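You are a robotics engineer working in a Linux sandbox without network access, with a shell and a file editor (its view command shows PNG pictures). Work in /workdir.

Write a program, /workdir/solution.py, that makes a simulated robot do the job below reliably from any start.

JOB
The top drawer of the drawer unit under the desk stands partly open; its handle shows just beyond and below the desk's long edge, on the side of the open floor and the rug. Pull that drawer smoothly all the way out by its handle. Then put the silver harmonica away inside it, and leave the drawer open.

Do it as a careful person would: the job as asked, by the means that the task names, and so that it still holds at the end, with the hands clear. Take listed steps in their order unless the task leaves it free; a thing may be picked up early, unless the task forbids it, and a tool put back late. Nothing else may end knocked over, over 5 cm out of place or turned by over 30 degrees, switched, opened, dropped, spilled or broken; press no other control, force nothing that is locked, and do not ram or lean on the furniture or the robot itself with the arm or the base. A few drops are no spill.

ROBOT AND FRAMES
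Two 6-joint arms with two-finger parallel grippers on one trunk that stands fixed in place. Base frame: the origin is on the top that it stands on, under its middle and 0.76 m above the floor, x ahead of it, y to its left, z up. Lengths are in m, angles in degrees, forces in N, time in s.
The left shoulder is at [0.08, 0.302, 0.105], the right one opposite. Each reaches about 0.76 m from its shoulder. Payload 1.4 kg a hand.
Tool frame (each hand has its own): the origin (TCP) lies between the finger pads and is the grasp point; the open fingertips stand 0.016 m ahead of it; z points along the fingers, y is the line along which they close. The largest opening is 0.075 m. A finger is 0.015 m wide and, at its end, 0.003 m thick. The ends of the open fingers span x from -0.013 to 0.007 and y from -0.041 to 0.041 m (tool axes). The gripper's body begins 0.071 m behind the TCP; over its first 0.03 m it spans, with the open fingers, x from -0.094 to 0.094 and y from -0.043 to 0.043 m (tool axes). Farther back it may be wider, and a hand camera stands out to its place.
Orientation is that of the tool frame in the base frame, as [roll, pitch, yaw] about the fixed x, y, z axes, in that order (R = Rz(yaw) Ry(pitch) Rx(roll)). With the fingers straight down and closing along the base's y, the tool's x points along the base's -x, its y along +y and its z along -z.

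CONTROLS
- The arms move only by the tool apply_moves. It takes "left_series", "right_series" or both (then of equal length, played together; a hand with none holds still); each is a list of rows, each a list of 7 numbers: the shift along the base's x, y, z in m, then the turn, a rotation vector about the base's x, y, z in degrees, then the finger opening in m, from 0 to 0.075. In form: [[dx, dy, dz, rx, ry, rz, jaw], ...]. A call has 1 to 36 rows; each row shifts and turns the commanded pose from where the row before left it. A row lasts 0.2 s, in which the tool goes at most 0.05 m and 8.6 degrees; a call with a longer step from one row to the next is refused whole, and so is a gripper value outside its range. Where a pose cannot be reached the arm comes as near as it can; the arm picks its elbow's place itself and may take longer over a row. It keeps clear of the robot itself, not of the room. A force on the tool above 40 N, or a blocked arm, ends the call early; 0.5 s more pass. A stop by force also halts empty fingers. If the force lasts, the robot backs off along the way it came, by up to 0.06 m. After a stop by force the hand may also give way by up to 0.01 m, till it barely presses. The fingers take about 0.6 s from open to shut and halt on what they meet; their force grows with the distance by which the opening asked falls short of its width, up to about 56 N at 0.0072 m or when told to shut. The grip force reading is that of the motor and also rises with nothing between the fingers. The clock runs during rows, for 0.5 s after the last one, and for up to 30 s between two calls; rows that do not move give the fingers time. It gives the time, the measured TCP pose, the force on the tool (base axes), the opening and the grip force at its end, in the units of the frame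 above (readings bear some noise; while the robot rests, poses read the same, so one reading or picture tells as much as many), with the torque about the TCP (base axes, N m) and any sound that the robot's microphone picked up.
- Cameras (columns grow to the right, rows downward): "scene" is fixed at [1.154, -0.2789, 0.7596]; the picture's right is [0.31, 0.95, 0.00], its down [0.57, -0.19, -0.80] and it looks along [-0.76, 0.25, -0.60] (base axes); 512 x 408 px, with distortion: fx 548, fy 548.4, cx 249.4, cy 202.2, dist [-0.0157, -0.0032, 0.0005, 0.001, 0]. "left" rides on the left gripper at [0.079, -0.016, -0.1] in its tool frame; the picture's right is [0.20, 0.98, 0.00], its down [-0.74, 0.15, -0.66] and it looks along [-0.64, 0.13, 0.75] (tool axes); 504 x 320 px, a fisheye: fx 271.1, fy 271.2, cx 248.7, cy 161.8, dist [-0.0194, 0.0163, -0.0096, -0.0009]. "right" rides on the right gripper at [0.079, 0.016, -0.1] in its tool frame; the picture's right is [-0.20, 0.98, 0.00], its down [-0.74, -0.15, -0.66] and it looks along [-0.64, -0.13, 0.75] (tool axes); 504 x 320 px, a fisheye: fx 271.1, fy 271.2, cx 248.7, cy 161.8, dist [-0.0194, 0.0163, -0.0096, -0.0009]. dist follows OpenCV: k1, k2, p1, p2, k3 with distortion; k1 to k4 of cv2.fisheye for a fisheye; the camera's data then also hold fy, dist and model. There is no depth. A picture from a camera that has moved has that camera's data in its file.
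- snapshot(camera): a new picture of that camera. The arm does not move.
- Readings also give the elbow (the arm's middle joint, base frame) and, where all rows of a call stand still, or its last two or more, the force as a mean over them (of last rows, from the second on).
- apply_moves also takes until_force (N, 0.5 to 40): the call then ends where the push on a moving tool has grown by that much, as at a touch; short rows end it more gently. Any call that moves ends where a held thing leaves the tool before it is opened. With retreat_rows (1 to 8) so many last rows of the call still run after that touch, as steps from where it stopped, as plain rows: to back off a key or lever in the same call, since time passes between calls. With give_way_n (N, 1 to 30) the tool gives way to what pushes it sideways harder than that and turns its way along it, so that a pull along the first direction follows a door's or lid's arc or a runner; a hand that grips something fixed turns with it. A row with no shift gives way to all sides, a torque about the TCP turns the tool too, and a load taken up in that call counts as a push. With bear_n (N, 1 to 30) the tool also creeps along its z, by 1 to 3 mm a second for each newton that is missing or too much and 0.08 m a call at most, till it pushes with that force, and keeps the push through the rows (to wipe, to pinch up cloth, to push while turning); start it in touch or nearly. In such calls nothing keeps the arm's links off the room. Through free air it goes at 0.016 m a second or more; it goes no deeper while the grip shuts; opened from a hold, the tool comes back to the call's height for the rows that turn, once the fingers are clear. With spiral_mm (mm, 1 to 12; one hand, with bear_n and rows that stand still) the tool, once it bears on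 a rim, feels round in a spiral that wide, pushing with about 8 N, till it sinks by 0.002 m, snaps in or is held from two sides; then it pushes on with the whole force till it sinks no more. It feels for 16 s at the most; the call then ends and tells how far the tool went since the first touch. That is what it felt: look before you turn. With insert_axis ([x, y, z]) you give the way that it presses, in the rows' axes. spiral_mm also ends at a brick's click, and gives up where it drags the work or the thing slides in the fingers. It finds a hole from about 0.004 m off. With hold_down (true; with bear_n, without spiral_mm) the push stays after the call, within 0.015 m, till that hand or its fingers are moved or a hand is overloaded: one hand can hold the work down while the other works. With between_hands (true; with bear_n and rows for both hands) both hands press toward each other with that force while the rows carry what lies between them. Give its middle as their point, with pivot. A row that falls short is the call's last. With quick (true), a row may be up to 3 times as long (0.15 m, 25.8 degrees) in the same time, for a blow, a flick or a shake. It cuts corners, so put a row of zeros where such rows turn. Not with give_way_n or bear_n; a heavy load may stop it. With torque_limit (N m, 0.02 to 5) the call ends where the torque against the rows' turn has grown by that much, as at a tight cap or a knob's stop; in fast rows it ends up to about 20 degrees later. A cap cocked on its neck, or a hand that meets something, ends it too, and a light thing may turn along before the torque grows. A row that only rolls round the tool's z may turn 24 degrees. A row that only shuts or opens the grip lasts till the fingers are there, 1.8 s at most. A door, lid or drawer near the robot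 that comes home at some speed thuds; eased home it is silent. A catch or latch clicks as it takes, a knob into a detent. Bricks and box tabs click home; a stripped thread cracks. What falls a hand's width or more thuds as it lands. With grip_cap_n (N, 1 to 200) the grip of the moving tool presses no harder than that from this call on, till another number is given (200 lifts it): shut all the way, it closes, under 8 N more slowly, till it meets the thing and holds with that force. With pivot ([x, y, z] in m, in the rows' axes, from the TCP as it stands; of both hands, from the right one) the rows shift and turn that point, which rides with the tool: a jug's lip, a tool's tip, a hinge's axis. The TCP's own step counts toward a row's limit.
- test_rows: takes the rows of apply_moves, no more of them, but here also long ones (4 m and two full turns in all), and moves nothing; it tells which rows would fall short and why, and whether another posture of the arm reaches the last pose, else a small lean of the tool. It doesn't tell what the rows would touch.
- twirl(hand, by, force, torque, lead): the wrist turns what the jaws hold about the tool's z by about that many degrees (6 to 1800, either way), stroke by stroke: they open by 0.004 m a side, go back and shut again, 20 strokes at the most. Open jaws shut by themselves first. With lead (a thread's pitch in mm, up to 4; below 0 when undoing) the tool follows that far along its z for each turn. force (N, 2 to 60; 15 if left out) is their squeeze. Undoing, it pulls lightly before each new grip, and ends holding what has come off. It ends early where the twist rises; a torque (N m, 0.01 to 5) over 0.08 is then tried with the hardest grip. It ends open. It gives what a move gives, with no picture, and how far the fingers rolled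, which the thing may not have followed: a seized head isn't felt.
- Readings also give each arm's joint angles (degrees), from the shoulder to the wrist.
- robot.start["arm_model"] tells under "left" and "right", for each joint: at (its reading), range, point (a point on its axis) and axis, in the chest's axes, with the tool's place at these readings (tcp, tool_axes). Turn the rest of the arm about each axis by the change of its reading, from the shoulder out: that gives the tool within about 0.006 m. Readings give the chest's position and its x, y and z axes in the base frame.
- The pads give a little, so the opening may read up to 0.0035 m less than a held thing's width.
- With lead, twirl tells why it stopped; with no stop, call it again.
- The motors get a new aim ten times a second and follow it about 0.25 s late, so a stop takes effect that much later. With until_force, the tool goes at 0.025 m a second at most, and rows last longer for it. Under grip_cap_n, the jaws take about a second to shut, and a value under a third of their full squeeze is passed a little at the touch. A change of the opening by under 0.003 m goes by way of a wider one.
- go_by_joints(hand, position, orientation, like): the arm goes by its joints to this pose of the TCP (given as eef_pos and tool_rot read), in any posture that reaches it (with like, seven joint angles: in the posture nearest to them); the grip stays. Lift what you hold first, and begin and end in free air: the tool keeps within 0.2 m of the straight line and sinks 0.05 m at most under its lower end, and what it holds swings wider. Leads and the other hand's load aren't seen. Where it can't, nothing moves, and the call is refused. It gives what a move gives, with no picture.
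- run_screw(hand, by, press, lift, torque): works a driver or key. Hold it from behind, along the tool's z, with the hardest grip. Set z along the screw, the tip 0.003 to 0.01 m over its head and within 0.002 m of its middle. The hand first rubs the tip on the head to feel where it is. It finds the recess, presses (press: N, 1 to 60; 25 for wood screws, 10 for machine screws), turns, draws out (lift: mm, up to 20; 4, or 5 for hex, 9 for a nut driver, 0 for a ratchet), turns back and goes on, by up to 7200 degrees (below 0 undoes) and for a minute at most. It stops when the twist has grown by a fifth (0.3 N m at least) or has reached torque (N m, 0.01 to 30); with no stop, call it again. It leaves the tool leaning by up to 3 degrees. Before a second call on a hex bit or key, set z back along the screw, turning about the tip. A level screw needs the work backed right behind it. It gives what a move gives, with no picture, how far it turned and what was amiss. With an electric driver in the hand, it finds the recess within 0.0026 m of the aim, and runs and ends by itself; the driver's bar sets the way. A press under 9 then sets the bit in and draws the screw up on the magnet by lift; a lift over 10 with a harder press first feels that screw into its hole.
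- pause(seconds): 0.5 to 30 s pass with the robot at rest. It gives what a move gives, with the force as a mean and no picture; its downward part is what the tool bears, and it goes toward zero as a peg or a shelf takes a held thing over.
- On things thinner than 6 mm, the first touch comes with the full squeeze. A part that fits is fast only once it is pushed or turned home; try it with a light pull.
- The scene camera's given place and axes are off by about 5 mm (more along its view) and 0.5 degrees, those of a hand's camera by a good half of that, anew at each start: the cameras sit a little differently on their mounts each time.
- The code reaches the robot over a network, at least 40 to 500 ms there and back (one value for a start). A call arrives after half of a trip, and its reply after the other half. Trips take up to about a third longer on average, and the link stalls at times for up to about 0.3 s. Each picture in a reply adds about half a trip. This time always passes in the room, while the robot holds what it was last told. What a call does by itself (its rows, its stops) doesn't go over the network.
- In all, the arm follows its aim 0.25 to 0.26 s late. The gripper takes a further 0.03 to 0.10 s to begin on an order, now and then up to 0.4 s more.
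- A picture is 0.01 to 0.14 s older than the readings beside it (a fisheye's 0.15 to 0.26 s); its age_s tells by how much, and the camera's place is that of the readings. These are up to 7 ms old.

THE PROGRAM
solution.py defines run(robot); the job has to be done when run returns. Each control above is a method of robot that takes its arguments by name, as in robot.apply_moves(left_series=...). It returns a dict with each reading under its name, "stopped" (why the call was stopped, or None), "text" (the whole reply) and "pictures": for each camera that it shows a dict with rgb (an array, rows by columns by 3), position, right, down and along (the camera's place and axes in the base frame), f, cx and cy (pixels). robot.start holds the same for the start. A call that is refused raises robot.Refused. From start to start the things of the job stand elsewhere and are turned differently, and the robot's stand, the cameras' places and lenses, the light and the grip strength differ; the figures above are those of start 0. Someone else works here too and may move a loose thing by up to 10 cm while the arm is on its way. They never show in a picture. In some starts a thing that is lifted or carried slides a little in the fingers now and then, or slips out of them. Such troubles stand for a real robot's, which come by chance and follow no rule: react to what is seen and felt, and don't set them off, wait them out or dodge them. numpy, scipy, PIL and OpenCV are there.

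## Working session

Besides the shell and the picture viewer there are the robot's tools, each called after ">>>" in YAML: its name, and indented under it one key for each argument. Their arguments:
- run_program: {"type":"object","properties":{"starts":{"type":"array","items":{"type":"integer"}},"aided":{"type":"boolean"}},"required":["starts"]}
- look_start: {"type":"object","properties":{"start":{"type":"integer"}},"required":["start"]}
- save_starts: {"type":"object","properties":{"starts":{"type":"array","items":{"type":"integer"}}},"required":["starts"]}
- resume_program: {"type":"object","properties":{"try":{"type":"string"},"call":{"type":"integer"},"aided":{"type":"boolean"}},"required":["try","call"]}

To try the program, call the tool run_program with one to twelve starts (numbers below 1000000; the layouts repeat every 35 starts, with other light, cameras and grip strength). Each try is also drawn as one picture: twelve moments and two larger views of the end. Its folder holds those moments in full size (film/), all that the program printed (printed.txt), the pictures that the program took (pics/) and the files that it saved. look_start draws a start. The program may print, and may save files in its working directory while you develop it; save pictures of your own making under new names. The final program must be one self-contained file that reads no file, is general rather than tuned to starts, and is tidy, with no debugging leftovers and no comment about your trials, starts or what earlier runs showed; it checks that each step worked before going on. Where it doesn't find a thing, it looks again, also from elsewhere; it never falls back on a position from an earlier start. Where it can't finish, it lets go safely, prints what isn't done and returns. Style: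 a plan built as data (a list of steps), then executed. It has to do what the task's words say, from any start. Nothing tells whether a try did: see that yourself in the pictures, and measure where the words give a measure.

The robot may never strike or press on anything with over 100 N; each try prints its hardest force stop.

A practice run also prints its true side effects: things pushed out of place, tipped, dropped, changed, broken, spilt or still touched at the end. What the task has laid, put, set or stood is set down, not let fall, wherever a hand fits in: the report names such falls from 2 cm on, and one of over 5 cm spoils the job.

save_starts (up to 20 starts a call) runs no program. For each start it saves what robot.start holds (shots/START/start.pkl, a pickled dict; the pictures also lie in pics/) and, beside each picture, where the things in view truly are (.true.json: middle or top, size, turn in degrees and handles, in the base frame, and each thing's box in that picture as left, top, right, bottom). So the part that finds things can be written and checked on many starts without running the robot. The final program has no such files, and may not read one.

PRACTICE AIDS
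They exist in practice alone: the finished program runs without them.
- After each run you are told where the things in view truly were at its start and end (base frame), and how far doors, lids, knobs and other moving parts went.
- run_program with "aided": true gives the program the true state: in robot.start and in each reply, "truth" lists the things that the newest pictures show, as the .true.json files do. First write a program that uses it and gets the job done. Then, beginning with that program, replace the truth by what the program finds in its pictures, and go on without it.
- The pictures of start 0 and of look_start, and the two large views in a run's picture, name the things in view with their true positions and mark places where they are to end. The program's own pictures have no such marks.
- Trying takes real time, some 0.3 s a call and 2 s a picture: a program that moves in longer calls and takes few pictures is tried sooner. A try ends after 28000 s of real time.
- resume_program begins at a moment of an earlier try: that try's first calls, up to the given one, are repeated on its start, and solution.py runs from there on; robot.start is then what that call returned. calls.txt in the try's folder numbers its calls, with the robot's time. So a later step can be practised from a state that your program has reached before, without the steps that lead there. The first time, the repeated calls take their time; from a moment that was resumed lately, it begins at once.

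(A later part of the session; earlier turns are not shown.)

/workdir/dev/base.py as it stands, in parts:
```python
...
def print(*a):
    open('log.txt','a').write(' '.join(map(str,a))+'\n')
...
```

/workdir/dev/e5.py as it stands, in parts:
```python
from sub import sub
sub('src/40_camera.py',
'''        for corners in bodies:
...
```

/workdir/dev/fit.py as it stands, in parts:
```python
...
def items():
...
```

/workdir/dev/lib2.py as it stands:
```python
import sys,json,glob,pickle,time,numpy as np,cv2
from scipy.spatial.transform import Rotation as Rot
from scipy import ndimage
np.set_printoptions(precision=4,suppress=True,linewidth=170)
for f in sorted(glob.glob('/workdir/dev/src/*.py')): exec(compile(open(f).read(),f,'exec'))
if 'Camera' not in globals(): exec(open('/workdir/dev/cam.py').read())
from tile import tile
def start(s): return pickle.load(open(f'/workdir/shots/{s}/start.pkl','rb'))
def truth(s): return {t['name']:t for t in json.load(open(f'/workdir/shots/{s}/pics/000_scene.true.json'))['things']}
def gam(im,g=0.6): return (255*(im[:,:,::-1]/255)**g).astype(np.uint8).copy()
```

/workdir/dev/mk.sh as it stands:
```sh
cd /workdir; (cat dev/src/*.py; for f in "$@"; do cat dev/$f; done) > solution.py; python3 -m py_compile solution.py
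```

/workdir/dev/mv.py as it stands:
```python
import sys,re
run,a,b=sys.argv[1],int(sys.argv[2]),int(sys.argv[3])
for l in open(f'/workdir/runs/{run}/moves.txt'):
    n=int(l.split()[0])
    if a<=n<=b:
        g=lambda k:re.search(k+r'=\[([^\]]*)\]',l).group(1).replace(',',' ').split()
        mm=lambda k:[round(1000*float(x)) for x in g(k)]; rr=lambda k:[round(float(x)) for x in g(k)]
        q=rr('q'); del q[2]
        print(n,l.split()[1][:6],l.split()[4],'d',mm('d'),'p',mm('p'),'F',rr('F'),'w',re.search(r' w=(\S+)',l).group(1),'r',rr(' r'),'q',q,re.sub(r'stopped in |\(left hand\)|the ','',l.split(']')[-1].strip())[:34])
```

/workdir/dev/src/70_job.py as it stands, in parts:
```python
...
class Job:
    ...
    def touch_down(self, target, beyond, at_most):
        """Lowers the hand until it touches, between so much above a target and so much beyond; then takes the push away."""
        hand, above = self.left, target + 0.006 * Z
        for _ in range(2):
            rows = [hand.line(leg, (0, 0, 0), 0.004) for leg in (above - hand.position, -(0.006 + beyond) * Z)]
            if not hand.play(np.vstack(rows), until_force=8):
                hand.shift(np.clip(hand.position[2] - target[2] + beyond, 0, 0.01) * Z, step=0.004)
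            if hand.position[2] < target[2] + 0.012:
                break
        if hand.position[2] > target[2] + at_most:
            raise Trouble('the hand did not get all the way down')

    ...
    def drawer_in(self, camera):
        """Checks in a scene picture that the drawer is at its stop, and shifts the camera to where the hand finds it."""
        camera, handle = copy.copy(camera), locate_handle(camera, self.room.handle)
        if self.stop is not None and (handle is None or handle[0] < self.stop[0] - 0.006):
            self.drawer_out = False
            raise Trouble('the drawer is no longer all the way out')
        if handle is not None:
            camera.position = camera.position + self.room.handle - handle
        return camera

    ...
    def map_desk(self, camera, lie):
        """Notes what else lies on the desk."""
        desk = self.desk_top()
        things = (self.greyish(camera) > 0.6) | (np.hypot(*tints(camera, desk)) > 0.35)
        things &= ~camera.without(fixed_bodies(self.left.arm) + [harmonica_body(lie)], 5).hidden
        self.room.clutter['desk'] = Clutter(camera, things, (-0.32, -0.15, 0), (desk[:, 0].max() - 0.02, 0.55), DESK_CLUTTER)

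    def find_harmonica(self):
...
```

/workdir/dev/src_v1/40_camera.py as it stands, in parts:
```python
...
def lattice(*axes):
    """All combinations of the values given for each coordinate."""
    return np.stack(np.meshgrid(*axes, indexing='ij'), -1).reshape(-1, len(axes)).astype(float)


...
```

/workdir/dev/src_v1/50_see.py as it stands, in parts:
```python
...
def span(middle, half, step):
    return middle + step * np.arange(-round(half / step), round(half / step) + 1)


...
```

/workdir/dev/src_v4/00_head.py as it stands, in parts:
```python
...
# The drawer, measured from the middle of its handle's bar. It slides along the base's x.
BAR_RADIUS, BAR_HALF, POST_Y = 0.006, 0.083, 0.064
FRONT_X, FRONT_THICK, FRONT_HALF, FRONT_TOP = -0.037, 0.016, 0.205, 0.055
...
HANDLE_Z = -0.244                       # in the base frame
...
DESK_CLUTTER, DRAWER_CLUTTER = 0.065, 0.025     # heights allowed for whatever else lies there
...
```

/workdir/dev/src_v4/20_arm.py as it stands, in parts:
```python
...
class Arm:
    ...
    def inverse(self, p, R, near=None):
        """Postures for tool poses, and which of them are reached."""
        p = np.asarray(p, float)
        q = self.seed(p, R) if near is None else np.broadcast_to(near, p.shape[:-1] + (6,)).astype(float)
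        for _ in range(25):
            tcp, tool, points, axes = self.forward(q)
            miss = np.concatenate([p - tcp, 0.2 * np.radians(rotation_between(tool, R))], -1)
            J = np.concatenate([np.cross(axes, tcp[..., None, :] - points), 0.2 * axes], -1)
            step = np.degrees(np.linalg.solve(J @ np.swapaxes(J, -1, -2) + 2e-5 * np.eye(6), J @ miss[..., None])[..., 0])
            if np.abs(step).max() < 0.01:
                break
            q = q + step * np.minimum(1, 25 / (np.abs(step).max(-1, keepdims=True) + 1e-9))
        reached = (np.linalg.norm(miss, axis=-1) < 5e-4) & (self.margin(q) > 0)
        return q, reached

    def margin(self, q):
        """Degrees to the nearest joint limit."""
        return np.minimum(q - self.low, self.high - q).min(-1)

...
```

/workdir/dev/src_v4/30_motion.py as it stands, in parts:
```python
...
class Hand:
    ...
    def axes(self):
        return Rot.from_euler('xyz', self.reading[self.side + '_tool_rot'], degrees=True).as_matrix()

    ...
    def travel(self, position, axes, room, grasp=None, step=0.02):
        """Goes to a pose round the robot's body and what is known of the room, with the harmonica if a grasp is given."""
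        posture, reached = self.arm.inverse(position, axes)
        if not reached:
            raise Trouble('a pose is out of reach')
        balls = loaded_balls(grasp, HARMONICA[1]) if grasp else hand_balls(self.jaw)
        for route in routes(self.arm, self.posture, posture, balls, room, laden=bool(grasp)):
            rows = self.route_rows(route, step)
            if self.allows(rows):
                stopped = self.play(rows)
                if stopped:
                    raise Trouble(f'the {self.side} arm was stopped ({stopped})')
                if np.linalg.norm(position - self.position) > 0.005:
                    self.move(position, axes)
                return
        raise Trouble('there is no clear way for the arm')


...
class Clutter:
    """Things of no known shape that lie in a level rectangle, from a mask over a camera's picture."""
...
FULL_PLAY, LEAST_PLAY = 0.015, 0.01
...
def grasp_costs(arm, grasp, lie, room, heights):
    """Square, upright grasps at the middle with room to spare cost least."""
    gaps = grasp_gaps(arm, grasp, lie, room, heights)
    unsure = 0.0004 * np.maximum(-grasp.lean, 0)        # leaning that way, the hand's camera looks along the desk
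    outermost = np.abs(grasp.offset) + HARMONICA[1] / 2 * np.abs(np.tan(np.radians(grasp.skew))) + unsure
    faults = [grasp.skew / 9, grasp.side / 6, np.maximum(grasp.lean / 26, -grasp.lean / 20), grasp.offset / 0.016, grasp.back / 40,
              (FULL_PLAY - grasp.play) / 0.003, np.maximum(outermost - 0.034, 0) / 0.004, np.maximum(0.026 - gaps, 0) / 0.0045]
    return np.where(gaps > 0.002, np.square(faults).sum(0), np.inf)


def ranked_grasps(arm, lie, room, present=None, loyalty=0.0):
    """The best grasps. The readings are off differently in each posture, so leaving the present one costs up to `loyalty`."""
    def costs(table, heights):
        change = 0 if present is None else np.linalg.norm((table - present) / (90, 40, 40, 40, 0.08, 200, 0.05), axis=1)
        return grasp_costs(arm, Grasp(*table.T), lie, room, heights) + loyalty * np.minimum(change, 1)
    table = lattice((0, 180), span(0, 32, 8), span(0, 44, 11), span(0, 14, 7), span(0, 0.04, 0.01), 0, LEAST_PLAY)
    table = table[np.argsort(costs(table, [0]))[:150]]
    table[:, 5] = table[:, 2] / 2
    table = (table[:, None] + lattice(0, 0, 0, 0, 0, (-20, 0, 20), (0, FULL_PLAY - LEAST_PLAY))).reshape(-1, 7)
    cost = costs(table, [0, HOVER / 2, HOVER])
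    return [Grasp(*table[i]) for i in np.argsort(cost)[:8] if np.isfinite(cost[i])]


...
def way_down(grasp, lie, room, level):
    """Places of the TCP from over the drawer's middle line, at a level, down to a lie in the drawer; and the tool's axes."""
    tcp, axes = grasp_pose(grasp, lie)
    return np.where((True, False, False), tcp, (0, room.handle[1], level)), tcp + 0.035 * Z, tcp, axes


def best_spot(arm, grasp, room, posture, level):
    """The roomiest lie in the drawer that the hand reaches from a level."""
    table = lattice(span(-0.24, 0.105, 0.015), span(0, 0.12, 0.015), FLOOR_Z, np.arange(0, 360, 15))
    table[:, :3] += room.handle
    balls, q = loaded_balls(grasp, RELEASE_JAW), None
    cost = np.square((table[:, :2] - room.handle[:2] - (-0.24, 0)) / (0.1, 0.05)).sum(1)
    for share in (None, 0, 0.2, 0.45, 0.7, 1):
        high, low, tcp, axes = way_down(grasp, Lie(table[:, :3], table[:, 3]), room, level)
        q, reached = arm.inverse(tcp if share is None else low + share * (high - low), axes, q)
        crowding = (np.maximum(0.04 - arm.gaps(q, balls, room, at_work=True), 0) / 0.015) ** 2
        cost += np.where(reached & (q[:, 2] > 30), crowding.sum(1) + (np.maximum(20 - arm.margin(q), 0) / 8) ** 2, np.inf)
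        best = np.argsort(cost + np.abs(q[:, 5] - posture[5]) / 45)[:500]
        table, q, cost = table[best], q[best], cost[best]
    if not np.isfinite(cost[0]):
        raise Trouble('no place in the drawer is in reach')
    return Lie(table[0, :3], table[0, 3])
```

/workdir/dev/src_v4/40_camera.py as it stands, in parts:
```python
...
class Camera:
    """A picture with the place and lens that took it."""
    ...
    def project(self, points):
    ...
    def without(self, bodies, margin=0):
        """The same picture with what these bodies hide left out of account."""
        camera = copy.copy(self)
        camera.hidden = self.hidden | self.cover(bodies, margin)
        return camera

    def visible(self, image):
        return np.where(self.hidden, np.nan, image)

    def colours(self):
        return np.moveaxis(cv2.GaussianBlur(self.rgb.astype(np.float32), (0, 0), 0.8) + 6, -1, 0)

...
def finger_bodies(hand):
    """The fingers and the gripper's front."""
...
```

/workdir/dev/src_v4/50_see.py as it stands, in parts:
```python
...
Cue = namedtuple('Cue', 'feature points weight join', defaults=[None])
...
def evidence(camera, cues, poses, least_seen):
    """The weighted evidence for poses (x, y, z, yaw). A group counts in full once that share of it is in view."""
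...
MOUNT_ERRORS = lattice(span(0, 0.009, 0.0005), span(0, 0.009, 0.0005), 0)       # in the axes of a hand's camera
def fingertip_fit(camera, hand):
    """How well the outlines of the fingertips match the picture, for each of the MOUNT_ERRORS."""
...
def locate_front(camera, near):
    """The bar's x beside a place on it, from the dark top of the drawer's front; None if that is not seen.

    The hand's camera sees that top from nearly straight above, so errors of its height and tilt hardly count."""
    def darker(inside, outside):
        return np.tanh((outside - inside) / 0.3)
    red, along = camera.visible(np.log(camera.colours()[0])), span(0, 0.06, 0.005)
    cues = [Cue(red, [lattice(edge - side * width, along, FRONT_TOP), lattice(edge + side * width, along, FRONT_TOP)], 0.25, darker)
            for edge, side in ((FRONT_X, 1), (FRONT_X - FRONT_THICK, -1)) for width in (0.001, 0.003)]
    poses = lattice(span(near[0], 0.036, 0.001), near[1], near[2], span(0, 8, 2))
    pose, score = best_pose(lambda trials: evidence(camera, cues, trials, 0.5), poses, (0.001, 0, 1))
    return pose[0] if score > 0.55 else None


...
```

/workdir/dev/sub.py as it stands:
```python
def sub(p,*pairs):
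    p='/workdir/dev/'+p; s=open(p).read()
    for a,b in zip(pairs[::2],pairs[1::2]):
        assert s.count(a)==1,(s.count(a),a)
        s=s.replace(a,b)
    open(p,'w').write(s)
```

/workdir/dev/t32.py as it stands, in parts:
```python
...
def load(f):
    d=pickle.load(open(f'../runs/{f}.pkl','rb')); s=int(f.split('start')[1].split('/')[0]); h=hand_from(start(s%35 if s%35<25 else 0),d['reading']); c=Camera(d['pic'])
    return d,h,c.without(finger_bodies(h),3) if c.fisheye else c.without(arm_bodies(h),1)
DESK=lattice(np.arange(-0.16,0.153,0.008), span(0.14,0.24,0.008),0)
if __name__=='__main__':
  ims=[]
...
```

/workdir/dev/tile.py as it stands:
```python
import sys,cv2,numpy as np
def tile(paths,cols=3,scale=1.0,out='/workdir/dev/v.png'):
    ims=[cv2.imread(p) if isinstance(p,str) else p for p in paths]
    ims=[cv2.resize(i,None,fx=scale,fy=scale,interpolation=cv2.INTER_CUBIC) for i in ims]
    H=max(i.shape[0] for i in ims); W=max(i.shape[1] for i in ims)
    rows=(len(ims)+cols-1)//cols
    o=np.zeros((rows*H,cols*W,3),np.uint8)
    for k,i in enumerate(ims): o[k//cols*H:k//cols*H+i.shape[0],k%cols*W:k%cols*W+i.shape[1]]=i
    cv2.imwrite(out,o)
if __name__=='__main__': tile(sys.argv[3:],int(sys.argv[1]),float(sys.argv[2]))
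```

```bash
cd /workdir/dev; cat > e6.py <<'E'
from sub import sub
sub('src/00_head.py','BAR_RADIUS, BAR_HALF, POST_Y = 0.006, 0.083, 0.064','BAR_RADIUS, POST_Y = 0.006, 0.064')
sub('src/20_arm.py',
'''            step = np.degrees(np.linalg.solve(J @ np.swapaxes(J, -1, -2) + 2e-5 * np.eye(6), J @ miss[..., None])[..., 0])
''','''            damped = J @ np.swapaxes(J, -1, -2) + 2e-5 * np.eye(6)
            step = np.degrees(np.linalg.solve(damped, J @ miss[..., None])[..., 0])
''')
sub('src/30_motion.py',
'''"""Goes to a pose round the robot's body and what is known of the room, with the harmonica if a grasp is given."""''',
'''"""Goes to a pose round the robot's body and the room; with a grasp, it carries the harmonica."""''',
'''    faults = [grasp.skew / 9, grasp.side / 6, np.maximum(grasp.lean / 26, -grasp.lean / 20), grasp.offset / 0.016, grasp.back / 40,
              (FULL_PLAY - grasp.play) / 0.003, np.maximum(outermost - 0.034, 0) / 0.004, np.maximum(0.026 - gaps, 0) / 0.0045]
''','''    faults = [grasp.skew / 9, grasp.side / 6, np.maximum(grasp.lean / 26, -grasp.lean / 20),
              grasp.offset / 0.016, grasp.back / 40, (FULL_PLAY - grasp.play) / 0.003,
              np.maximum(outermost - 0.034, 0) / 0.004, np.maximum(0.026 - gaps, 0) / 0.0045]
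''',
'''    """The best grasps. The readings are off differently in each posture, so leaving the present one costs up to `loyalty`."""
''','''    """The best grasps, the cheapest first.

    The readings are off differently in each posture, so leaving the present grasp costs up to `loyalty`."""
''',
'''    """Places of the TCP from over the drawer's middle line, at a level, down to a lie in the drawer; and the tool's axes."""
''','''    """Places of the TCP from a level over the drawer's middle line down to a lie in it, and the tool's axes."""
''',
'''        cost += np.where(reached & (q[:, 2] > 30), crowding.sum(1) + (np.maximum(20 - arm.margin(q), 0) / 8) ** 2, np.inf)
''','''        strain = (np.maximum(20 - arm.margin(q), 0) / 8) ** 2
        cost += np.where(reached & (q[:, 2] > 30), crowding.sum(1) + strain, np.inf)
''')
sub('src/50_see.py',
'''    red, along = camera.visible(np.log(camera.colours()[0])), span(0, 0.06, 0.005)
    cues = [Cue(red, [lattice(edge - side * width, along, FRONT_TOP), lattice(edge + side * width, along, FRONT_TOP)], 0.25, darker)
''','''
    def line(x):
        return lattice(x, span(0, 0.06, 0.005), FRONT_TOP)
    red = camera.visible(np.log(camera.colours()[0]))
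    cues = [Cue(red, [line(edge - side * width), line(edge + side * width)], 0.25, darker)
''')
sub('src/70_job.py',
'''        """Lowers the hand until it touches, between so much above a target and so much beyond; then takes the push away."""
''','''        """Lowers the hand until it touches, at most so far above a target or beyond it; then eases the push off."""
''',
'''        """Checks in a scene picture that the drawer is at its stop, and shifts the camera to where the hand finds it."""
''','''        """Checks in a scene picture that the drawer is at its stop; shifts the camera to agree with the hand."""
''',
'''        self.room.clutter['desk'] = Clutter(camera, things, (-0.32, -0.15, 0), (desk[:, 0].max() - 0.02, 0.55), DESK_CLUTTER)
''','''        low, high = (-0.32, -0.15, 0), (desk[:, 0].max() - 0.02, 0.55)
        self.room.clutter['desk'] = Clutter(camera, things, low, high, DESK_CLUTTER)
''')
for f in ('src/30_motion.py','src/40_camera.py'):
    s=open(f).read(); open(f,'w').write('\n\n'+s.lstrip('\n'))
E
python3 e6.py; sh mk.sh; cd ..; awk 'length>120' solution.py; grep -n -B3 '^# -----' solution.py | head -50; python3 - <<'E'
import pickle,glob,numpy as np,json
P=[]
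for s in range(25):
    t={x['name']:x for x in json.load(open(f'shots/{s}/pics/000_scene.true.json'))['things']}
    P.append([*t['harmonica']['centre'][:2],*t['top pedestal drawer']['handles'][0][:2]])
P=np.array(P); print(P.min(0),P.max(0))
E
```

```text
31-    """A step did not work."""
32-
33-
34:# ---------------------------------------------------------------- geometry
--
84-    return np.linalg.norm(np.maximum(d, 0), axis=-1) + np.minimum(d.max(-1), 0)
85-
86-
87:# ---------------------------------------------------------------- the arm's model
--
200-        return self.gaps(q, local, room, at_work).min(-1)
201-
202-
203:# ---------------------------------------------------------------- moving a hand
--
328-    return total
329-
330-
331:# ---------------------------------------------------------------- planning
--
526-    return Lie(table[0, :3], table[0, 3])
527-
528-
529:# ---------------------------------------------------------------- cameras
--
627-    return [rod(a - 0.1 * (b - a), b + 0.1 * (b - a), 0.046) for a, b in zip(knots, knots[1:])] + finger_bodies(hand)
628-
629-
630:# ---------------------------------------------------------------- finding things
--
836-    return camera
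837-
838-
839:# ---------------------------------------------------------------- the job
--
1223-        self.go_to(ASIDE)
1224-
1225-
1226:# ---------------------------------------------------------------- the plan
[-0.057  0.044  0.328  0.12 ] [0.114 0.254 0.378 0.22 ]
```

```bash
cd /workdir; sh dev/mk.sh devrun.py spy.py
```

```text
(no output)
```

>>> run_program:
  starts: [115,117,120,122,124,129]
  aided: true

```text
start 115: the program ran to its end; ended at 198 s after 101 calls; force stops 0; side effects: none; picture: runs/030_start115/film.png
truly, at the start (base frame, m): top pedestal drawer middle [0.087, 0.12, -0.257], slid to 0.21 (shut 0.0, open 0.455); harmonica middle [0.03, 0.187, 0.011], turned -91.0 degrees; top pedestal drawer inside top [0.027, 0.12, -0.27], turned 90.0 degrees; forward arrow key middle [0.435, -0.714, 0.009], slid to -0.0 (shut 0.0, open 0.002); down arrow key middle [0.453, -0.713, 0.009], slid to -0.0 (shut 0.0, open 0.002); back arrow key middle [0.471, -0.711, 0.009], slid to -0.0 (shut 0.0, open 0.002); menu key middle [0.49, -0.71, 0.009], slid to -0.0 (shut 0.0, open 0.002); second alt key middle [0.51, -0.708, 0.009], slid to -0.0 (shut 0.0, open 0.002); echo pedal middle [-0.18, 0.335, 0.018], turned 90.0 degrees
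truly, at the end (base frame, m): top pedestal drawer middle [0.332, 0.12, -0.257], slid to 0.455 (shut 0.0, open 0.455); harmonica middle [0.296, 0.212, -0.259], turned 166.0 degrees; top pedestal drawer inside top [0.272, 0.12, -0.27], turned 90.0 degrees; echo pedal footswitch middle [-0.144, 0.335, 0.046], slid to -0.0 (shut 0.0, open 0.002); forward arrow key middle [0.435, -0.714, 0.009], slid to -0.0 (shut 0.0, open 0.002); down arrow key middle [0.453, -0.713, 0.009], slid to -0.0 (shut 0.0, open 0.002); back arrow key middle [0.471, -0.711, 0.009], slid to -0.0 (shut 0.0, open 0.002); menu key middle [0.49, -0.71, 0.009], slid to -0.0 (shut 0.0, open 0.002); second alt key middle [0.51, -0.708, 0.009], slid to -0.0 (shut 0.0, open 0.002)
truly, parts that move: top pedestal drawer slides from 0 (shut) to 455 (open) mm: 210 at the start, 210 to 455 on the way, 455 at the end; forward arrow key slides from 0 (shut) to 2 (open) mm: -0 at the start, -0 to -0 on the way, -0 at the end; down arrow key slides from 0 (shut) to 2 (open) mm: -0 at the start, -0 to -0 on the way, -0 at the end; back arrow key slides from 0 (shut) to 2 (open) mm: -0 at the start, -0 to -0 on the way, -0 at the end; menu key slides from 0 (shut) to 2 (open) mm: -0 at the start, -0 to -0 on the way, -0 at the end; second alt key slides from 0 (shut) to 2 (open) mm: -0 at the start, -0 to -0 on the way, -0 at the end; drive gain knob turns from 0 (shut) to 270 (open) degrees: 135 at the start, 135 to 135 on the way, 135 at the end; drive tone knob turns from 0 (shut) to 270 (open) degrees: 135 at the start, 135 to 135 on the way, 135 at the end
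Could not carry the harmonica into the drawer: the left arm was stopped (stopped in row 13 (left hand): the held thing left the tool; the commanded pose is now the measured one).
Done: the drawer is all the way out and the harmonica lies in it.

start 117: the program ran to its end; ended at 111 s after 97 calls; force stops 0; side effects: none; picture: runs/030_start117/film.png
truly, at the start (base frame, m): top pedestal drawer middle [0.137, 0.17, -0.257], slid to 0.21 (shut 0.0, open 0.455); harmonica middle [-0.017, 0.171, 0.011], turned 3.0 degrees; top pedestal drawer inside top [0.077, 0.17, -0.27], turned 90.0 degrees; sticky notes middle [0.242, 0.07, -0.265], turned 96.0 degrees; memory stick middle [0.228, 0.257, -0.266], turned 145.0 degrees; pen middle [-0.11, 0.0, 0.005], turned -84.0 degrees; echo pedal footswitch middle [-0.094, 0.385, 0.046], slid to -0.0 (shut 0.0, open 0.002); coiled cable middle [0.109, 0.117, -0.263], turned 92.0 degrees; pencil middle [-0.15, 0.02, 0.004], turned -96.0 degrees
truly, at the end (base frame, m): top pedestal drawer middle [0.342, 0.17, -0.257], slid to 0.4143 (shut 0.0, open 0.455); harmonica middle [-0.017, 0.171, 0.011], turned 3.0 degrees; top pedestal drawer inside top [0.281, 0.17, -0.27], turned 90.0 degrees; echo pedal middle [-0.13, 0.385, 0.018], turned 90.0 degrees; wireless headphones middle [-0.165, 0.62, 0.037], turned 100.0 degrees; drive pedal footswitch middle [-0.094, 0.265, 0.046], slid to -0.0 (shut 0.0, open 0.002); echo mix knob middle [-0.166, 0.402, 0.043], turned to 135.0 degrees (shut 0.0, open 270.0); space key middle [0.619, -0.654, 0.009], slid to -0.0 (shut 0.0, open 0.002); computer mouse middle [0.353, -0.693, 0.023], turned -172.0 degrees
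truly, parts that move: top pedestal drawer slides from 0 (shut) to 455 (open) mm: 210 at the start, 210 to 427.2 on the way, 414.3 at the end; echo pedal footswitch slides from 0 (shut) to 2 (open) mm: -0 at the start, -0 to -0 on the way, -0 at the end; forward arrow key slides from 0 (shut) to 2 (open) mm: -0 at the start, -0 to -0 on the way, -0 at the end; down arrow key slides from 0 (shut) to 2 (open) mm: -0 at the start, -0 to -0 on the way, -0 at the end; back arrow key slides from 0 (shut) to 2 (open) mm: -0 at the start, -0 to -0 on the way, -0 at the end; menu key slides from 0 (shut) to 2 (open) mm: -0 at the start, -0 to -0 on the way, -0 at the end; second alt key slides from 0 (shut) to 2 (open) mm: -0 at the start, -0 to -0 on the way, -0 at the end; second shift key slides from 0 (shut) to 2 (open) mm: -0 at the start, -0 to -0 on the way, -0 at the end
Could not hook a finger behind the handle: the drawer's front is not where it was expected.
Could not hook a finger behind the handle: the left arm did not get to where it should.
Could not hook a finger behind the handle: the drawer's front is not where it was expected.
Could not hook a finger behind the handle: the drawer's front is not where it was expected.
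Could not hook a finger behind the handle: the drawer's front is not where it was expected.
Could not hook a finger behind the handle: the drawer's front is not where it was expected.
Could not hook a finger behind the handle: the drawer's front is not where it was expected.
Could not hook a finger behind the handle: the drawer's front is not where it was expected.
Not done: the drawer is not all the way out.
Not done: the harmonica has not been set down in the drawer.

start 120: the program ran to its end; ended at 146 s after 67 calls; force stops 0; side effects: none; picture: runs/030_start120/film.png
truly, at the start (base frame, m): top pedestal drawer middle [0.087, 0.22, -0.257], slid to 0.21 (shut 0.0, open 0.455); harmonica middle [0.065, 0.166, 0.011], turned -144.0 degrees; top pedestal drawer inside top [0.027, 0.22, -0.27], turned 90.0 degrees; forward arrow key middle [0.435, -0.614, 0.009], slid to -0.0 (shut 0.0, open 0.002); down arrow key middle [0.453, -0.613, 0.009], slid to -0.0 (shut 0.0, open 0.002); back arrow key middle [0.471, -0.611, 0.009], slid to -0.0 (shut 0.0, open 0.002); menu key middle [0.49, -0.61, 0.009], slid to -0.0 (shut 0.0, open 0.002); second alt key middle [0.51, -0.608, 0.009], slid to -0.0 (shut 0.0, open 0.002); second shift key middle [0.443, -0.632, 0.01], slid to -0.0 (shut 0.0, open 0.002); up arrow key middle [0.468, -0.63, 0.01], slid to -0.0 (shut 0.0, open 0.002); slash key middle [0.487, -0.628, 0.01], slid to -0.0 (shut 0.0, open 0.002); full stop key middle [0.505, -0.627, 0.01], slid to -0.0 (shut 0.0, open 0.002); comma key middle [0.523, -0.626, 0.01], slid to -0.0 (shut 0.0, open 0.002); space key middle [0.57, -0.604, 0.009], slid to -0.0 (shut 0.0, open 0.002); computer mouse middle [0.303, -0.643, 0.023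], turned -172.0 degrees; enter key middle [0.449, -0.65, 0.012], slid to -0.0 (shut 0.0, open 0.002)
truly, at the end (base frame, m): top pedestal drawer middle [0.332, 0.22, -0.257], slid to 0.455 (shut 0.0, open 0.455); harmonica middle [0.301, 0.313, -0.259], turned -49.0 degrees; top pedestal drawer inside top [0.272, 0.22, -0.27], turned 90.0 degrees; forward arrow key middle [0.435, -0.614, 0.009], slid to -0.0 (shut 0.0, open 0.002); down arrow key middle [0.453, -0.613, 0.009], slid to -0.0 (shut 0.0, open 0.002); back arrow key middle [0.471, -0.611, 0.009], slid to -0.0 (shut 0.0, open 0.002); menu key middle [0.49, -0.61, 0.009], slid to -0.0 (shut 0.0, open 0.002); second alt key middle [0.51, -0.608, 0.009], slid to -0.0 (shut 0.0, open 0.002); second shift key middle [0.443, -0.632, 0.01], slid to -0.0 (shut 0.0, open 0.002); up arrow key middle [0.468, -0.63, 0.01], slid to -0.0 (shut 0.0, open 0.002); slash key middle [0.487, -0.628, 0.01], slid to -0.0 (shut 0.0, open 0.002); full stop key middle [0.505, -0.627, 0.01], slid to -0.0 (shut 0.0, open 0.002); comma key middle [0.523, -0.626, 0.01], slid to -0.0 (shut 0.0, open 0.002); space key middle [0.57, -0.604, 0.009], slid to -0.0 (shut 0.0, open 0.002); computer mouse middle [0.303, -0.643, 0.023], turned -172.0 degrees; enter key middle [0.449, -0.65, 0.012], slid to -0.0 (shut 0.0, open 0.002)
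truly, parts that move: top pedestal drawer slides from 0 (shut) to 455 (open) mm: 210 at the start, 210 to 455 on the way, 455 at the end; forward arrow key slides from 0 (shut) to 2 (open) mm: -0 at the start, -0 to -0 on the way, -0 at the end; down arrow key slides from 0 (shut) to 2 (open) mm: -0 at the start, -0 to -0 on the way, -0 at the end; back arrow key slides from 0 (shut) to 2 (open) mm: -0 at the start, -0 to -0 on the way, -0 at the end; menu key slides from 0 (shut) to 2 (open) mm: -0 at the start, -0 to -0 on the way, -0 at the end; second alt key slides from 0 (shut) to 2 (open) mm: -0 at the start, -0 to -0 on the way, -0 at the end; second shift key slides from 0 (shut) to 2 (open) mm: -0 at the start, -0 to -0 on the way, -0 at the end; up arrow key slides from 0 (shut) to 2 (open) mm: -0 at the start, -0 to -0 on the way, -0 at the end
Done: the drawer is all the way out and the harmonica lies in it.

start 122: the program ran to its end; ended at 141 s after 67 calls; force stops 0; side effects: none; picture: runs/030_start122/film.png
truly, at the start (base frame, m): top pedestal drawer middle [0.087, 0.12, -0.257], slid to 0.21 (shut 0.0, open 0.455); harmonica middle [-0.025, 0.211, 0.011], turned 151.0 degrees; top pedestal drawer inside top [0.027, 0.12, -0.27], turned 90.0 degrees; sticky notes middle [0.192, 0.02, -0.265], turned 96.0 degrees; memory stick middle [0.178, 0.207, -0.266], turned 145.0 degrees; coiled cable middle [0.059, 0.067, -0.263], turned 92.0 degrees
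truly, at the end (base frame, m): top pedestal drawer middle [0.332, 0.12, -0.257], slid to 0.455 (shut 0.0, open 0.455); harmonica middle [0.378, 0.117, -0.259], turned -46.0 degrees; top pedestal drawer inside top [0.272, 0.12, -0.27], turned 90.0 degrees; echo pedal footswitch middle [-0.144, 0.335, 0.046], slid to -0.0 (shut 0.0, open 0.002)
truly, parts that move: top pedestal drawer slides from 0 (shut) to 455 (open) mm: 210 at the start, 210 to 455 on the way, 455 at the end; echo pedal footswitch slides from 0 (shut) to 2 (open) mm: -0 at the start, -0 to -0 on the way, -0 at the end; drive pedal footswitch slides from 0 (shut) to 2 (open) mm: -0 at the start, -0 to -0 on the way, -0 at the end; drive gain knob turns from 0 (shut) to 270 (open) degrees: 135 at the start, 135 to 135 on the way, 135 at the end; drive tone knob turns from 0 (shut) to 270 (open) degrees: 135 at the start, 135 to 135 on the way, 135 at the end; echo time knob turns from 0 (shut) to 270 (open) degrees: 135 at the start, 135 to 135 on the way, 135 at the end; echo mix knob turns from 0 (shut) to 270 (open) degrees: 135 at the start, 135 to 135 on the way, 135 at the end
Done: the drawer is all the way out and the harmonica lies in it.

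start 124: the program ran to its end; ended at 137 s after 67 calls; force stops 0; side effects: none; picture: runs/030_start124/film.png
truly, at the start (base frame, m): top pedestal drawer middle [0.137, 0.12, -0.257], slid to 0.21 (shut 0.0, open 0.455); harmonica middle [-0.034, 0.137, 0.011], turned 16.0 degrees; top pedestal drawer inside top [0.077, 0.12, -0.27], turned 90.0 degrees; sticky notes middle [0.242, 0.02, -0.265], turned 96.0 degrees; memory stick middle [0.228, 0.207, -0.266], turned 145.0 degrees; pen middle [-0.11, -0.05, 0.005], turned -84.0 degrees; drive pedal footswitch middle [-0.094, 0.215, 0.046], slid to -0.0 (shut 0.0, open 0.002); coiled cable middle [0.109, 0.067, -0.263], turned 92.0 degrees; pencil middle [-0.15, -0.03, 0.004], turned -96.0 degrees
truly, at the end (base frame, m): top pedestal drawer middle [0.382, 0.12, -0.257], slid to 0.455 (shut 0.0, open 0.455); harmonica middle [0.355, 0.219, -0.259], turned 131.0 degrees; top pedestal drawer inside top [0.322, 0.12, -0.27], turned 90.0 degrees; echo pedal footswitch middle [-0.094, 0.335, 0.046], slid to -0.0 (shut 0.0, open 0.002); wireless headphones middle [-0.165, 0.57, 0.037], turned 100.0 degrees; echo pedal middle [-0.13, 0.335, 0.018], turned 90.0 degrees; echo mix knob middle [-0.166, 0.352, 0.043], turned to 135.0 degrees (shut 0.0, open 270.0)
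truly, parts that move: top pedestal drawer slides from 0 (shut) to 455 (open) mm: 210 at the start, 210 to 455 on the way, 455 at the end; drive pedal footswitch slides from 0 (shut) to 2 (open) mm: -0 at the start, -0 to -0 on the way, -0 at the end; drive tone knob turns from 0 (shut) to 270 (open) degrees: 135 at the start, 135 to 135 on the way, 135 at the end; capo jaw turns from 0 (shut) to 25 (open) degrees: -0 at the start, -0 to -0 on the way, -0 at the end; drive gain knob turns from 0 (shut) to 270 (open) degrees: 135 at the start, 135 to 135 on the way, 135 at the end; echo pedal footswitch slides from 0 (shut) to 2 (open) mm: -0 at the start, -0 to -0 on the way, -0 at the end; echo time knob turns from 0 (shut) to 270 (open) degrees: 135 at the start, 135 to 135 on the way, 135 at the end; echo mix knob turns from 0 (shut) to 270 (open) degrees: 135 at the start, 135 to 135 on the way, 135 at the end
Done: the drawer is all the way out and the harmonica lies in it.

start 129: the program ran to its end; ended at 145 s after 76 calls; force stops 0; side effects: none; picture: runs/030_start129/film.png
truly, at the start (base frame, m): top pedestal drawer middle [0.087, 0.12, -0.257], slid to 0.21 (shut 0.0, open 0.455); harmonica middle [0.098, 0.178, 0.011], turned -146.0 degrees; top pedestal drawer inside top [0.027, 0.12, -0.27], turned 90.0 degrees; forward arrow key middle [0.435, -0.714, 0.009], slid to -0.0 (shut 0.0, open 0.002); down arrow key middle [0.453, -0.713, 0.009], slid to -0.0 (shut 0.0, open 0.002); back arrow key middle [0.471, -0.711, 0.009], slid to -0.0 (shut 0.0, open 0.002); menu key middle [0.49, -0.71, 0.009], slid to -0.0 (shut 0.0, open 0.002); second alt key middle [0.51, -0.708, 0.009], slid to -0.0 (shut 0.0, open 0.002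)
truly, at the end (base frame, m): top pedestal drawer middle [0.332, 0.12, -0.257], slid to 0.455 (shut 0.0, open 0.455); harmonica middle [0.372, 0.14, -0.259], turned -105.0 degrees; top pedestal drawer inside top [0.272, 0.12, -0.27], turned 90.0 degrees; echo pedal footswitch middle [-0.144, 0.335, 0.046], slid to -0.0 (shut 0.0, open 0.002); forward arrow key middle [0.435, -0.714, 0.009], slid to -0.0 (shut 0.0, open 0.002); down arrow key middle [0.453, -0.713, 0.009], slid to -0.0 (shut 0.0, open 0.002); back arrow key middle [0.471, -0.711, 0.009], slid to -0.0 (shut 0.0, open 0.002); menu key middle [0.49, -0.71, 0.009], slid to -0.0 (shut 0.0, open 0.002); second alt key middle [0.51, -0.708, 0.009], slid to -0.0 (shut 0.0, open 0.002); wireless headphones middle [-0.215, 0.57, 0.037], turned 100.0 degrees
truly, parts that move: top pedestal drawer slides from 0 (shut) to 455 (open) mm: 210 at the start, 210 to 455 on the way, 455 at the end; forward arrow key slides from 0 (shut) to 2 (open) mm: -0 at the start, -0 to -0 on the way, -0 at the end; down arrow key slides from 0 (shut) to 2 (open) mm: -0 at the start, -0 to -0 on the way, -0 at the end; back arrow key slides from 0 (shut) to 2 (open) mm: -0 at the start, -0 to -0 on the way, -0 at the end; menu key slides from 0 (shut) to 2 (open) mm: -0 at the start, -0 to -0 on the way, -0 at the end; second alt key slides from 0 (shut) to 2 (open) mm: -0 at the start, -0 to -0 on the way, -0 at the end; drive gain knob turns from 0 (shut) to 270 (open) degrees: 135 at the start, 135 to 135 on the way, 135 at the end; drive tone knob turns from 0 (shut) to 270 (open) degrees: 135 at the start, 135 to 135 on the way, 135 at the end
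Could not reach over the harmonica: it is not where it was seen before.
Done: the drawer is all the way out and the harmonica lies in it.
```

```bash
cd /workdir; cut -c1-90 runs/030_start117/log.txt | head -42; python3 dev/mv.py 030_start117 10 40; ls runs/030_start117/*.pkl | xargs -n1 basename | tr '\n' ' '
```

```text
make_room 0 0.0
find_handle 1 3.5
   locate_handle scene 2 [-5 -8] 1.13 0.378
grip_handle 2 3.5
   locate_handle fish 6 [ 4 -2] 1.39 0.378
   locate_handle fish 8 [5 1] 1.36 0.378
   locate_handle fish 10 [2 1] 1.21 0.378
pull_drawer 12 18.9
   draw 179 False [178.9, 0.3, -88.4]
hook_handle 16 33.8
   locate_front 20 2 0.6
   locate_front 22 None 0.51
TROUBLE the drawer's front is not where it was expected
make_room 25 42.8
find_handle 25 42.8
   locate_handle scene 26 [-5 -8] 1.42 0.554
hook_handle 26 42.8
   locate_front 30 -27 0.56
   locate_front 32 6 0.7
TROUBLE the left arm did not get to where it should
make_room 38 56.9
find_handle 38 56.9
   locate_handle scene 39 [-4 -8] 1.45 0.582
hook_handle 39 56.9
   locate_front 43 4 0.61
   locate_front 45 None 0.54
TROUBLE the drawer's front is not where it was expected
make_room 48 67.4
find_handle 48 67.4
   locate_handle scene 49 [-4 -9] 1.45 0.582
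hook_handle 49 67.4
   locate_front 53 4 0.57
   locate_front 55 None 0.53
TROUBLE the drawer's front is not where it was expected
make_room 58 75.8
find_handle 58 75.8
   locate_handle scene 59 [-4 -9] 1.44 0.582
hook_handle 59 75.8
   locate_front 63 3 0.56
   locate_front 65 None 0.55
TROUBLE the drawer's front is not where it was expected
make_room 68 84.2
11 grip_h n=8 d [-7, -1, -25] p [381, 196, -239] F [-1, 1, 1] w 0.0342 r [172, 0, -90] q [10, 62, 106, 19, 89, 100] 
12 grip_h n=3 d [0, 0, 0] p [380, 196, -240] F [-3, 2, 2] w 0.0125 r [172, 0, -89] q [10, 62, 107, 19, 88, 101] 
13 pull_d n=34 d [196, 0, 0] p [559, 199, -238] F [6, -1, 5] w 0.0125 r [176, 1, -88] q [7, 92, 35, 58, 90, 98] 
14 pull_d n=5 d [-14, 0, 0] p [557, 197, -238] F [6, 0, 4] w 0.0125 r [179, 0, -88] q [7, 86, 47, 48, 90, 98] 
15 pull_d n=3 d [0, 0, 0] p [560, 196, -242] F [5, 0, -4] w 0.0206 r [-179, 0, -89] q [7, 86, 49, 45, 90, 98] 
16 pull_d n=12 d [0, 0, 98] p [562, 197, -145] F [5, -1, -2] w 0.0206 r [-179, 0, -90] q [7, 71, 55, 53, 90, 97] 
18 hook_h n=6 d [-63, 0, 7] p [499, 196, -137] F [4, 0, -2] w 0.0206 r [-170, 0, -91] q [8, 50, 98, 23, 91, 98] 
19 hook_h n=3 d [0, 0, 0] p [500, 196, -136] F [-3, 0, 0] w 0.0702 r [-170, 0, -90] q [8, 50, 98, 23, 91, 98] 
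21 hook_h n=5 d [-1, 0, -27] p [499, 195, -159] F [0, 0, 2] w 0.0702 r [-170, 0, -90] q [8, 53, 98, 19, 92, 98] 
24 troubl n=3 d [0, 0, 0] p [498, 195, -159] F [0, 0, 2] w 0.0702 r [-170, 0, -90] q [8, 53, 98, 19, 92, 98] 
25 troubl n=5 d [0, 0, 22] p [499, 196, -141] F [-1, 0, -1] w 0.0702 r [-170, 0, -90] q [8, 50, 99, 21, 92, 98] 
28 hook_h n=3 d [-12, -5, 3] p [485, 191, -139] F [3, 1, -1] w 0.0702 r [-170, 0, -90] q [9, 48, 102, 20, 92, 99] 
29 hook_h n=3 d [0, 0, 0] p [485, 191, -138] F [4, 0, -2] w 0.0702 r [-170, 0, -90] q [9, 48, 102, 20, 92, 99] 
31 hook_h n=6 d [-20, -1, -24] p [467, 190, -159] F [1, 0, 2] w 0.0702 r [-170, 0, -90] q [10, 49, 108, 13, 92, 100] 
33 hook_h n=7 d [31, 0, -28] p [512, 187, -177] F [-5, 4, 18] w 0.0701 r [-167, -1, -89] q [9, 57, 97, 13, 91, 100] 
34 hook_h n=4 d [-15, 3, -10] p [515, 188, -180] F [-4, 6, 26] w 0.0705 r [-166, -1, -89] q [9, 57, 97, 12, 92, 100] 
35 hook_h n=4 d [-17, 3, -7] p [511, 188, -185] F [-2, 4, 26] w 0.0706 r [-167, -1, -89] q [9, 58, 96, 13, 92, 100] 
37 troubl n=3 d [0, 0, 0] p [511, 188, -185] F [-2, 5, 26] w 0.0706 r [-167, -1, -89] q [9, 58, 96, 13, 92, 100] 
38 troubl n=7 d [0, 0, 46] p [466, 195, -162] F [1, 0, -2] w 0.0703 r [-177, 1, -91] q [9, 52, 99, 26, 92, 98] 
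s002_scene.pkl s006_left.pkl s008_left.pkl s010_left.pkl s020_left.pkl s022_left.pkl s023_left.pkl s026_scene.pkl s030_left.pkl s032_left.pkl s036_left.pkl s039_scene.pkl s043_left.pkl s045_left.pkl s046_left.pkl s049_scene.pkl s053_left.pkl s055_left.pkl s056_left.pkl s059_scene.pkl s063_left.pkl s065_left.pkl s066_left.pkl s069_scene.pkl s073_left.pkl s075_left.pkl s076_left.pkl s079_scene.pkl s083_left.pkl s085_left.pkl s086_left.pkl s089_scene.pkl s093_left.pkl s094_left.pkl 
```

```bash
cd /workdir/dev; cat > t62.py <<'E'
from t32 import *
ims=[]
for f in ('030_start117/s020_left','030_start117/s022_left','030_start117/s030_left','030_start117/s032_left','030_start117/s036_left','030_start117/s010_left'):
    d,h,c=load(f); H=np.array(d['truth']['top pedestal drawer']['handles'][0])
    im=gam(c.rgb,0.55)
    for x in (FRONT_X,FRONT_X-FRONT_THICK):
        for p in c.project(H+lattice(x,(-.03,.09),FRONT_TOP)): cv2.circle(im,tuple(int(v) for v in p),2,(0,255,0),-1)
    ims.append(im)
tile(ims,3)
E
python3 t62.py
```

```text
(no output)
```

View /workdir/dev/v.png

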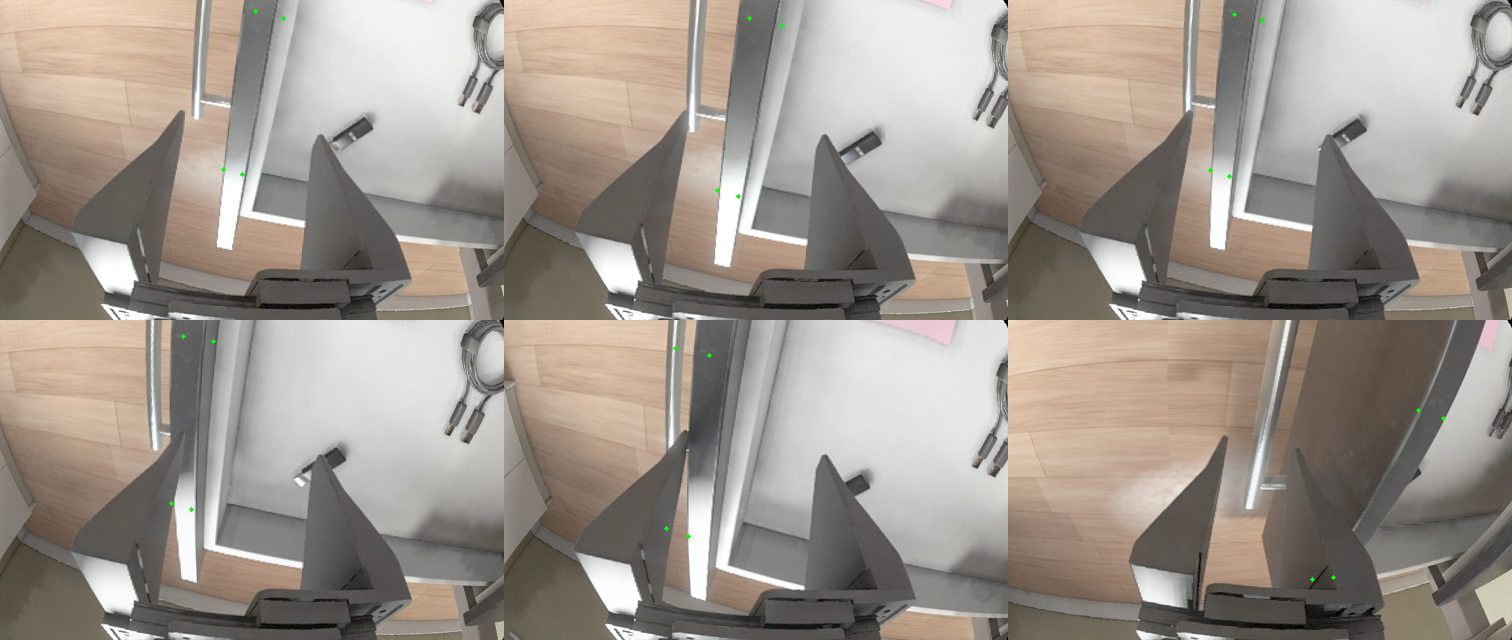

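```bash
cd /workdir/dev; cat > t63.py <<'E'
from t32 import *
import glob
D=[]
for r in sorted(glob.glob('../runs/0[23][0-9]_*/')):
    if int(r[8:11])<21: continue
    mf=np.zeros(len(MOUNT_ERRORS))
    for f in sorted(glob.glob(r+'s*_left.pkl')):
        d=pickle.load(open(f,'rb'))
        if d['tag'] not in ('grip_handle','hook_handle','ease_to_stop'): continue
        d,h,_=load(f[8:-4]); c=Camera(d['pic']); mf+=fingertip_fit(c,h)
        if d['tag']=='grip_handle' or h.width<0.06: continue
        c.position+=c.axes@MOUNT_ERRORS[mf.argmax()]; c=c.without(finger_bodies(h),3)
        H=np.array(d['truth']['top pedestal drawer']['handles'][0]); H[2]=HANDLE_Z
        H[1]+=np.clip(h.arm.points[0,1]-0.044-H[1],-.028,.028)
        D.append((f[8:-4],vars(c),H,h.position))
pickle.dump(D,open('front.pk','wb')); print(len(D))
E
python3 t63.py; cat > t64.py <<'E'
from lib2 import *
from t24 import show
D=pickle.load(open('front.pk','rb'))
def cam(v):
    c=Camera.__new__(Camera); c.__dict__.update(v); return c
def line(x): return lattice(x,span(0,.06,.005),FRONT_TOP)
def old(c):
    darker=lambda i,o: np.tanh((o-i)/0.3)
    red=c.visible(np.log(c.colours()[0]))
    return [Cue(red,[line(e-s*w),line(e+s*w)],0.25,darker) for e,s in ((FRONT_X,1),(FRONT_X-FRONT_THICK,-1)) for w in (.001,.003)]
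def warm(c):
    less=lambda i,o: np.tanh((o-i)/0.15)
    r,_,b=np.log(c.colours()); w=c.visible(r-b)
    return [Cue(w,[line(FRONT_X-i),line(FRONT_X+o)],0.25,less) for i,o in ((.001,.001),(.003,.003),(.01,.002),(.018,.002))]
def both(c): return [q._replace(weight=q.weight*.4) for q in old(c)]+[q._replace(weight=q.weight*.6) for q in warm(c)]
def prof(c,cues,H):
    xs=span(H[0],.05,.001); P=lattice(xs,H[1],H[2],span(0,8,2)); v=evidence(c,cues,P,.5).reshape(len(xs),-1).max(1)
    near=np.abs(xs-H[0])<.013; i=np.where(near,v,-9).argmax()
    return (xs[i]-H[0])*1000,v[i],v[np.abs(xs-xs[i])>.008].max()
if __name__=='__main__':
  for fn in (old,warm,both):
    R=np.array([prof(cam(v),fn(cam(v)),H) for n,v,H,p in D]); m=R[:,1]-R[:,2]
    print(fn.__name__,'err',np.percentile(R[:,0],[0,5,50,95,100]).round(1),'score',np.percentile(R[:,1],[0,2,10,50]).round(2),'other',np.percentile(R[:,2],[50,90,98,100]).round(2),'margin',np.percentile(m,[0,2,10,50]).round(2))
    for i in np.argsort(m)[:3]: print('   ',D[i][0],R[i].round(2))
E
python3 t64.py
```

```text
222
old err [-7. -6.  0.  5.  6.] score [0.48 0.51 0.65 0.86] other [0.34 0.45 0.51 0.55] margin [-0.03  0.05  0.22  0.51]
    030_start117/s030_left [2.   0.51 0.55]
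    030_start117/s093_left [3.   0.52 0.52]
    030_start117/s063_left [2.   0.53 0.51]
warm err [-6. -5.  1.  6.  8.] score [0.88 0.9  0.92 0.95] other [0.64 0.73 0.76 0.92] margin [0.06 0.18 0.21 0.31]
    030_start117/s032_left [3.   0.97 0.92]
    021_start5/s032_left [2.   0.88 0.72]
    023_start4/s032_left [6.   0.93 0.76]
both err [-7. -5.  0.  6.  7.] score [0.63 0.66 0.8  0.9 ] other [0.46 0.55 0.58 0.6 ] margin [0.11 0.13 0.31 0.44]
    030_start117/s065_left [5.   0.65 0.54]
    030_start117/s045_left [5.   0.64 0.53]
    030_start117/s085_left [4.   0.63 0.52]
```

```bash
cd /workdir/dev; cat > t65.py <<'E'
from t64 import *
def mk(ww,wd,wc,pairs):
    def fn(c):
        less=lambda i,o: np.tanh((o-i)/0.15); darker=lambda i,o: np.tanh((o-i)/0.3)
        r,_,b=np.log(c.colours()); w=c.visible(r-b); red=c.visible(r)
        cues=[Cue(w,[line(FRONT_X-i),line(FRONT_X+o)],ww/len(pairs),less) for i,o in pairs]
        if wd: cues+=[Cue(red,[line(e-s*k),line(e+s*k)],wd/2,darker) for e,s in ((FRONT_X,1),(FRONT_X-FRONT_THICK,-1)) for k in (.002,)]
        if wc: cues+=[Cue(red,[line(e-s*k),line(e+s*k)],wc/2,lambda a,b:np.abs(darker(a,b))) for e,s in ((FRONT_X,1),(FRONT_X-FRONT_THICK,-1)) for k in (.002,)]
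        return cues
    return fn
A=((.001,.001),(.003,.003),(.01,.002),(.018,.002)); B=[(i,.0015) for i in (.0015,.006,.01,.014,.018)]
for name,fn in dict(A=mk(.75,.25,0,A),B=mk(1,0,0,B),Bd=mk(.75,.25,0,B),Bc=mk(.7,0,.3,B),Bd3=mk(.7,.3,0,B)).items():
    R=np.array([prof(cam(v),fn(cam(v)),H) for n,v,H,p in D]); m=R[:,1]-R[:,2]
    print(name,'err',np.percentile(R[:,0],[0,5,50,95,100]).round(1),'score',np.percentile(R[:,1],[0,2,10,50]).round(2),'other',np.percentile(R[:,2],[50,90,98,100]).round(2),'margin',np.percentile(m,[0,2,10,50]).round(2),D[m.argmin()][0])
E
python3 t65.py
```

```text
A err [-6. -5.  0.  6.  7.] score [0.71 0.75 0.86 0.93] other [0.54 0.63 0.66 0.68] margin [0.15 0.18 0.27 0.39] 030_start117/s073_left
B err [-6. -5.  1.  6.  8.] score [0.89 0.92 0.93 0.95] other [0.63 0.66 0.77 0.83] margin [0.12 0.2  0.29 0.32] 030_start117/s063_left
Bd err [-6. -5.  0.  6.  7.] score [0.74 0.77 0.87 0.93] other [0.52 0.57 0.6  0.67] margin [0.16 0.23 0.33 0.41] 030_start117/s063_left
Bc err [-6. -5.  1.  6.  7.] score [0.86 0.87 0.9  0.93] other [0.53 0.57 0.65 0.85] margin [0.06 0.26 0.34 0.4 ] 030_start117/s032_left
Bd3 err [-6. -5.  0.  6.  7.] score [0.71 0.74 0.85 0.93] other [0.5  0.56 0.59 0.64] margin [0.17 0.22 0.33 0.43] 030_start117/s063_left
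```

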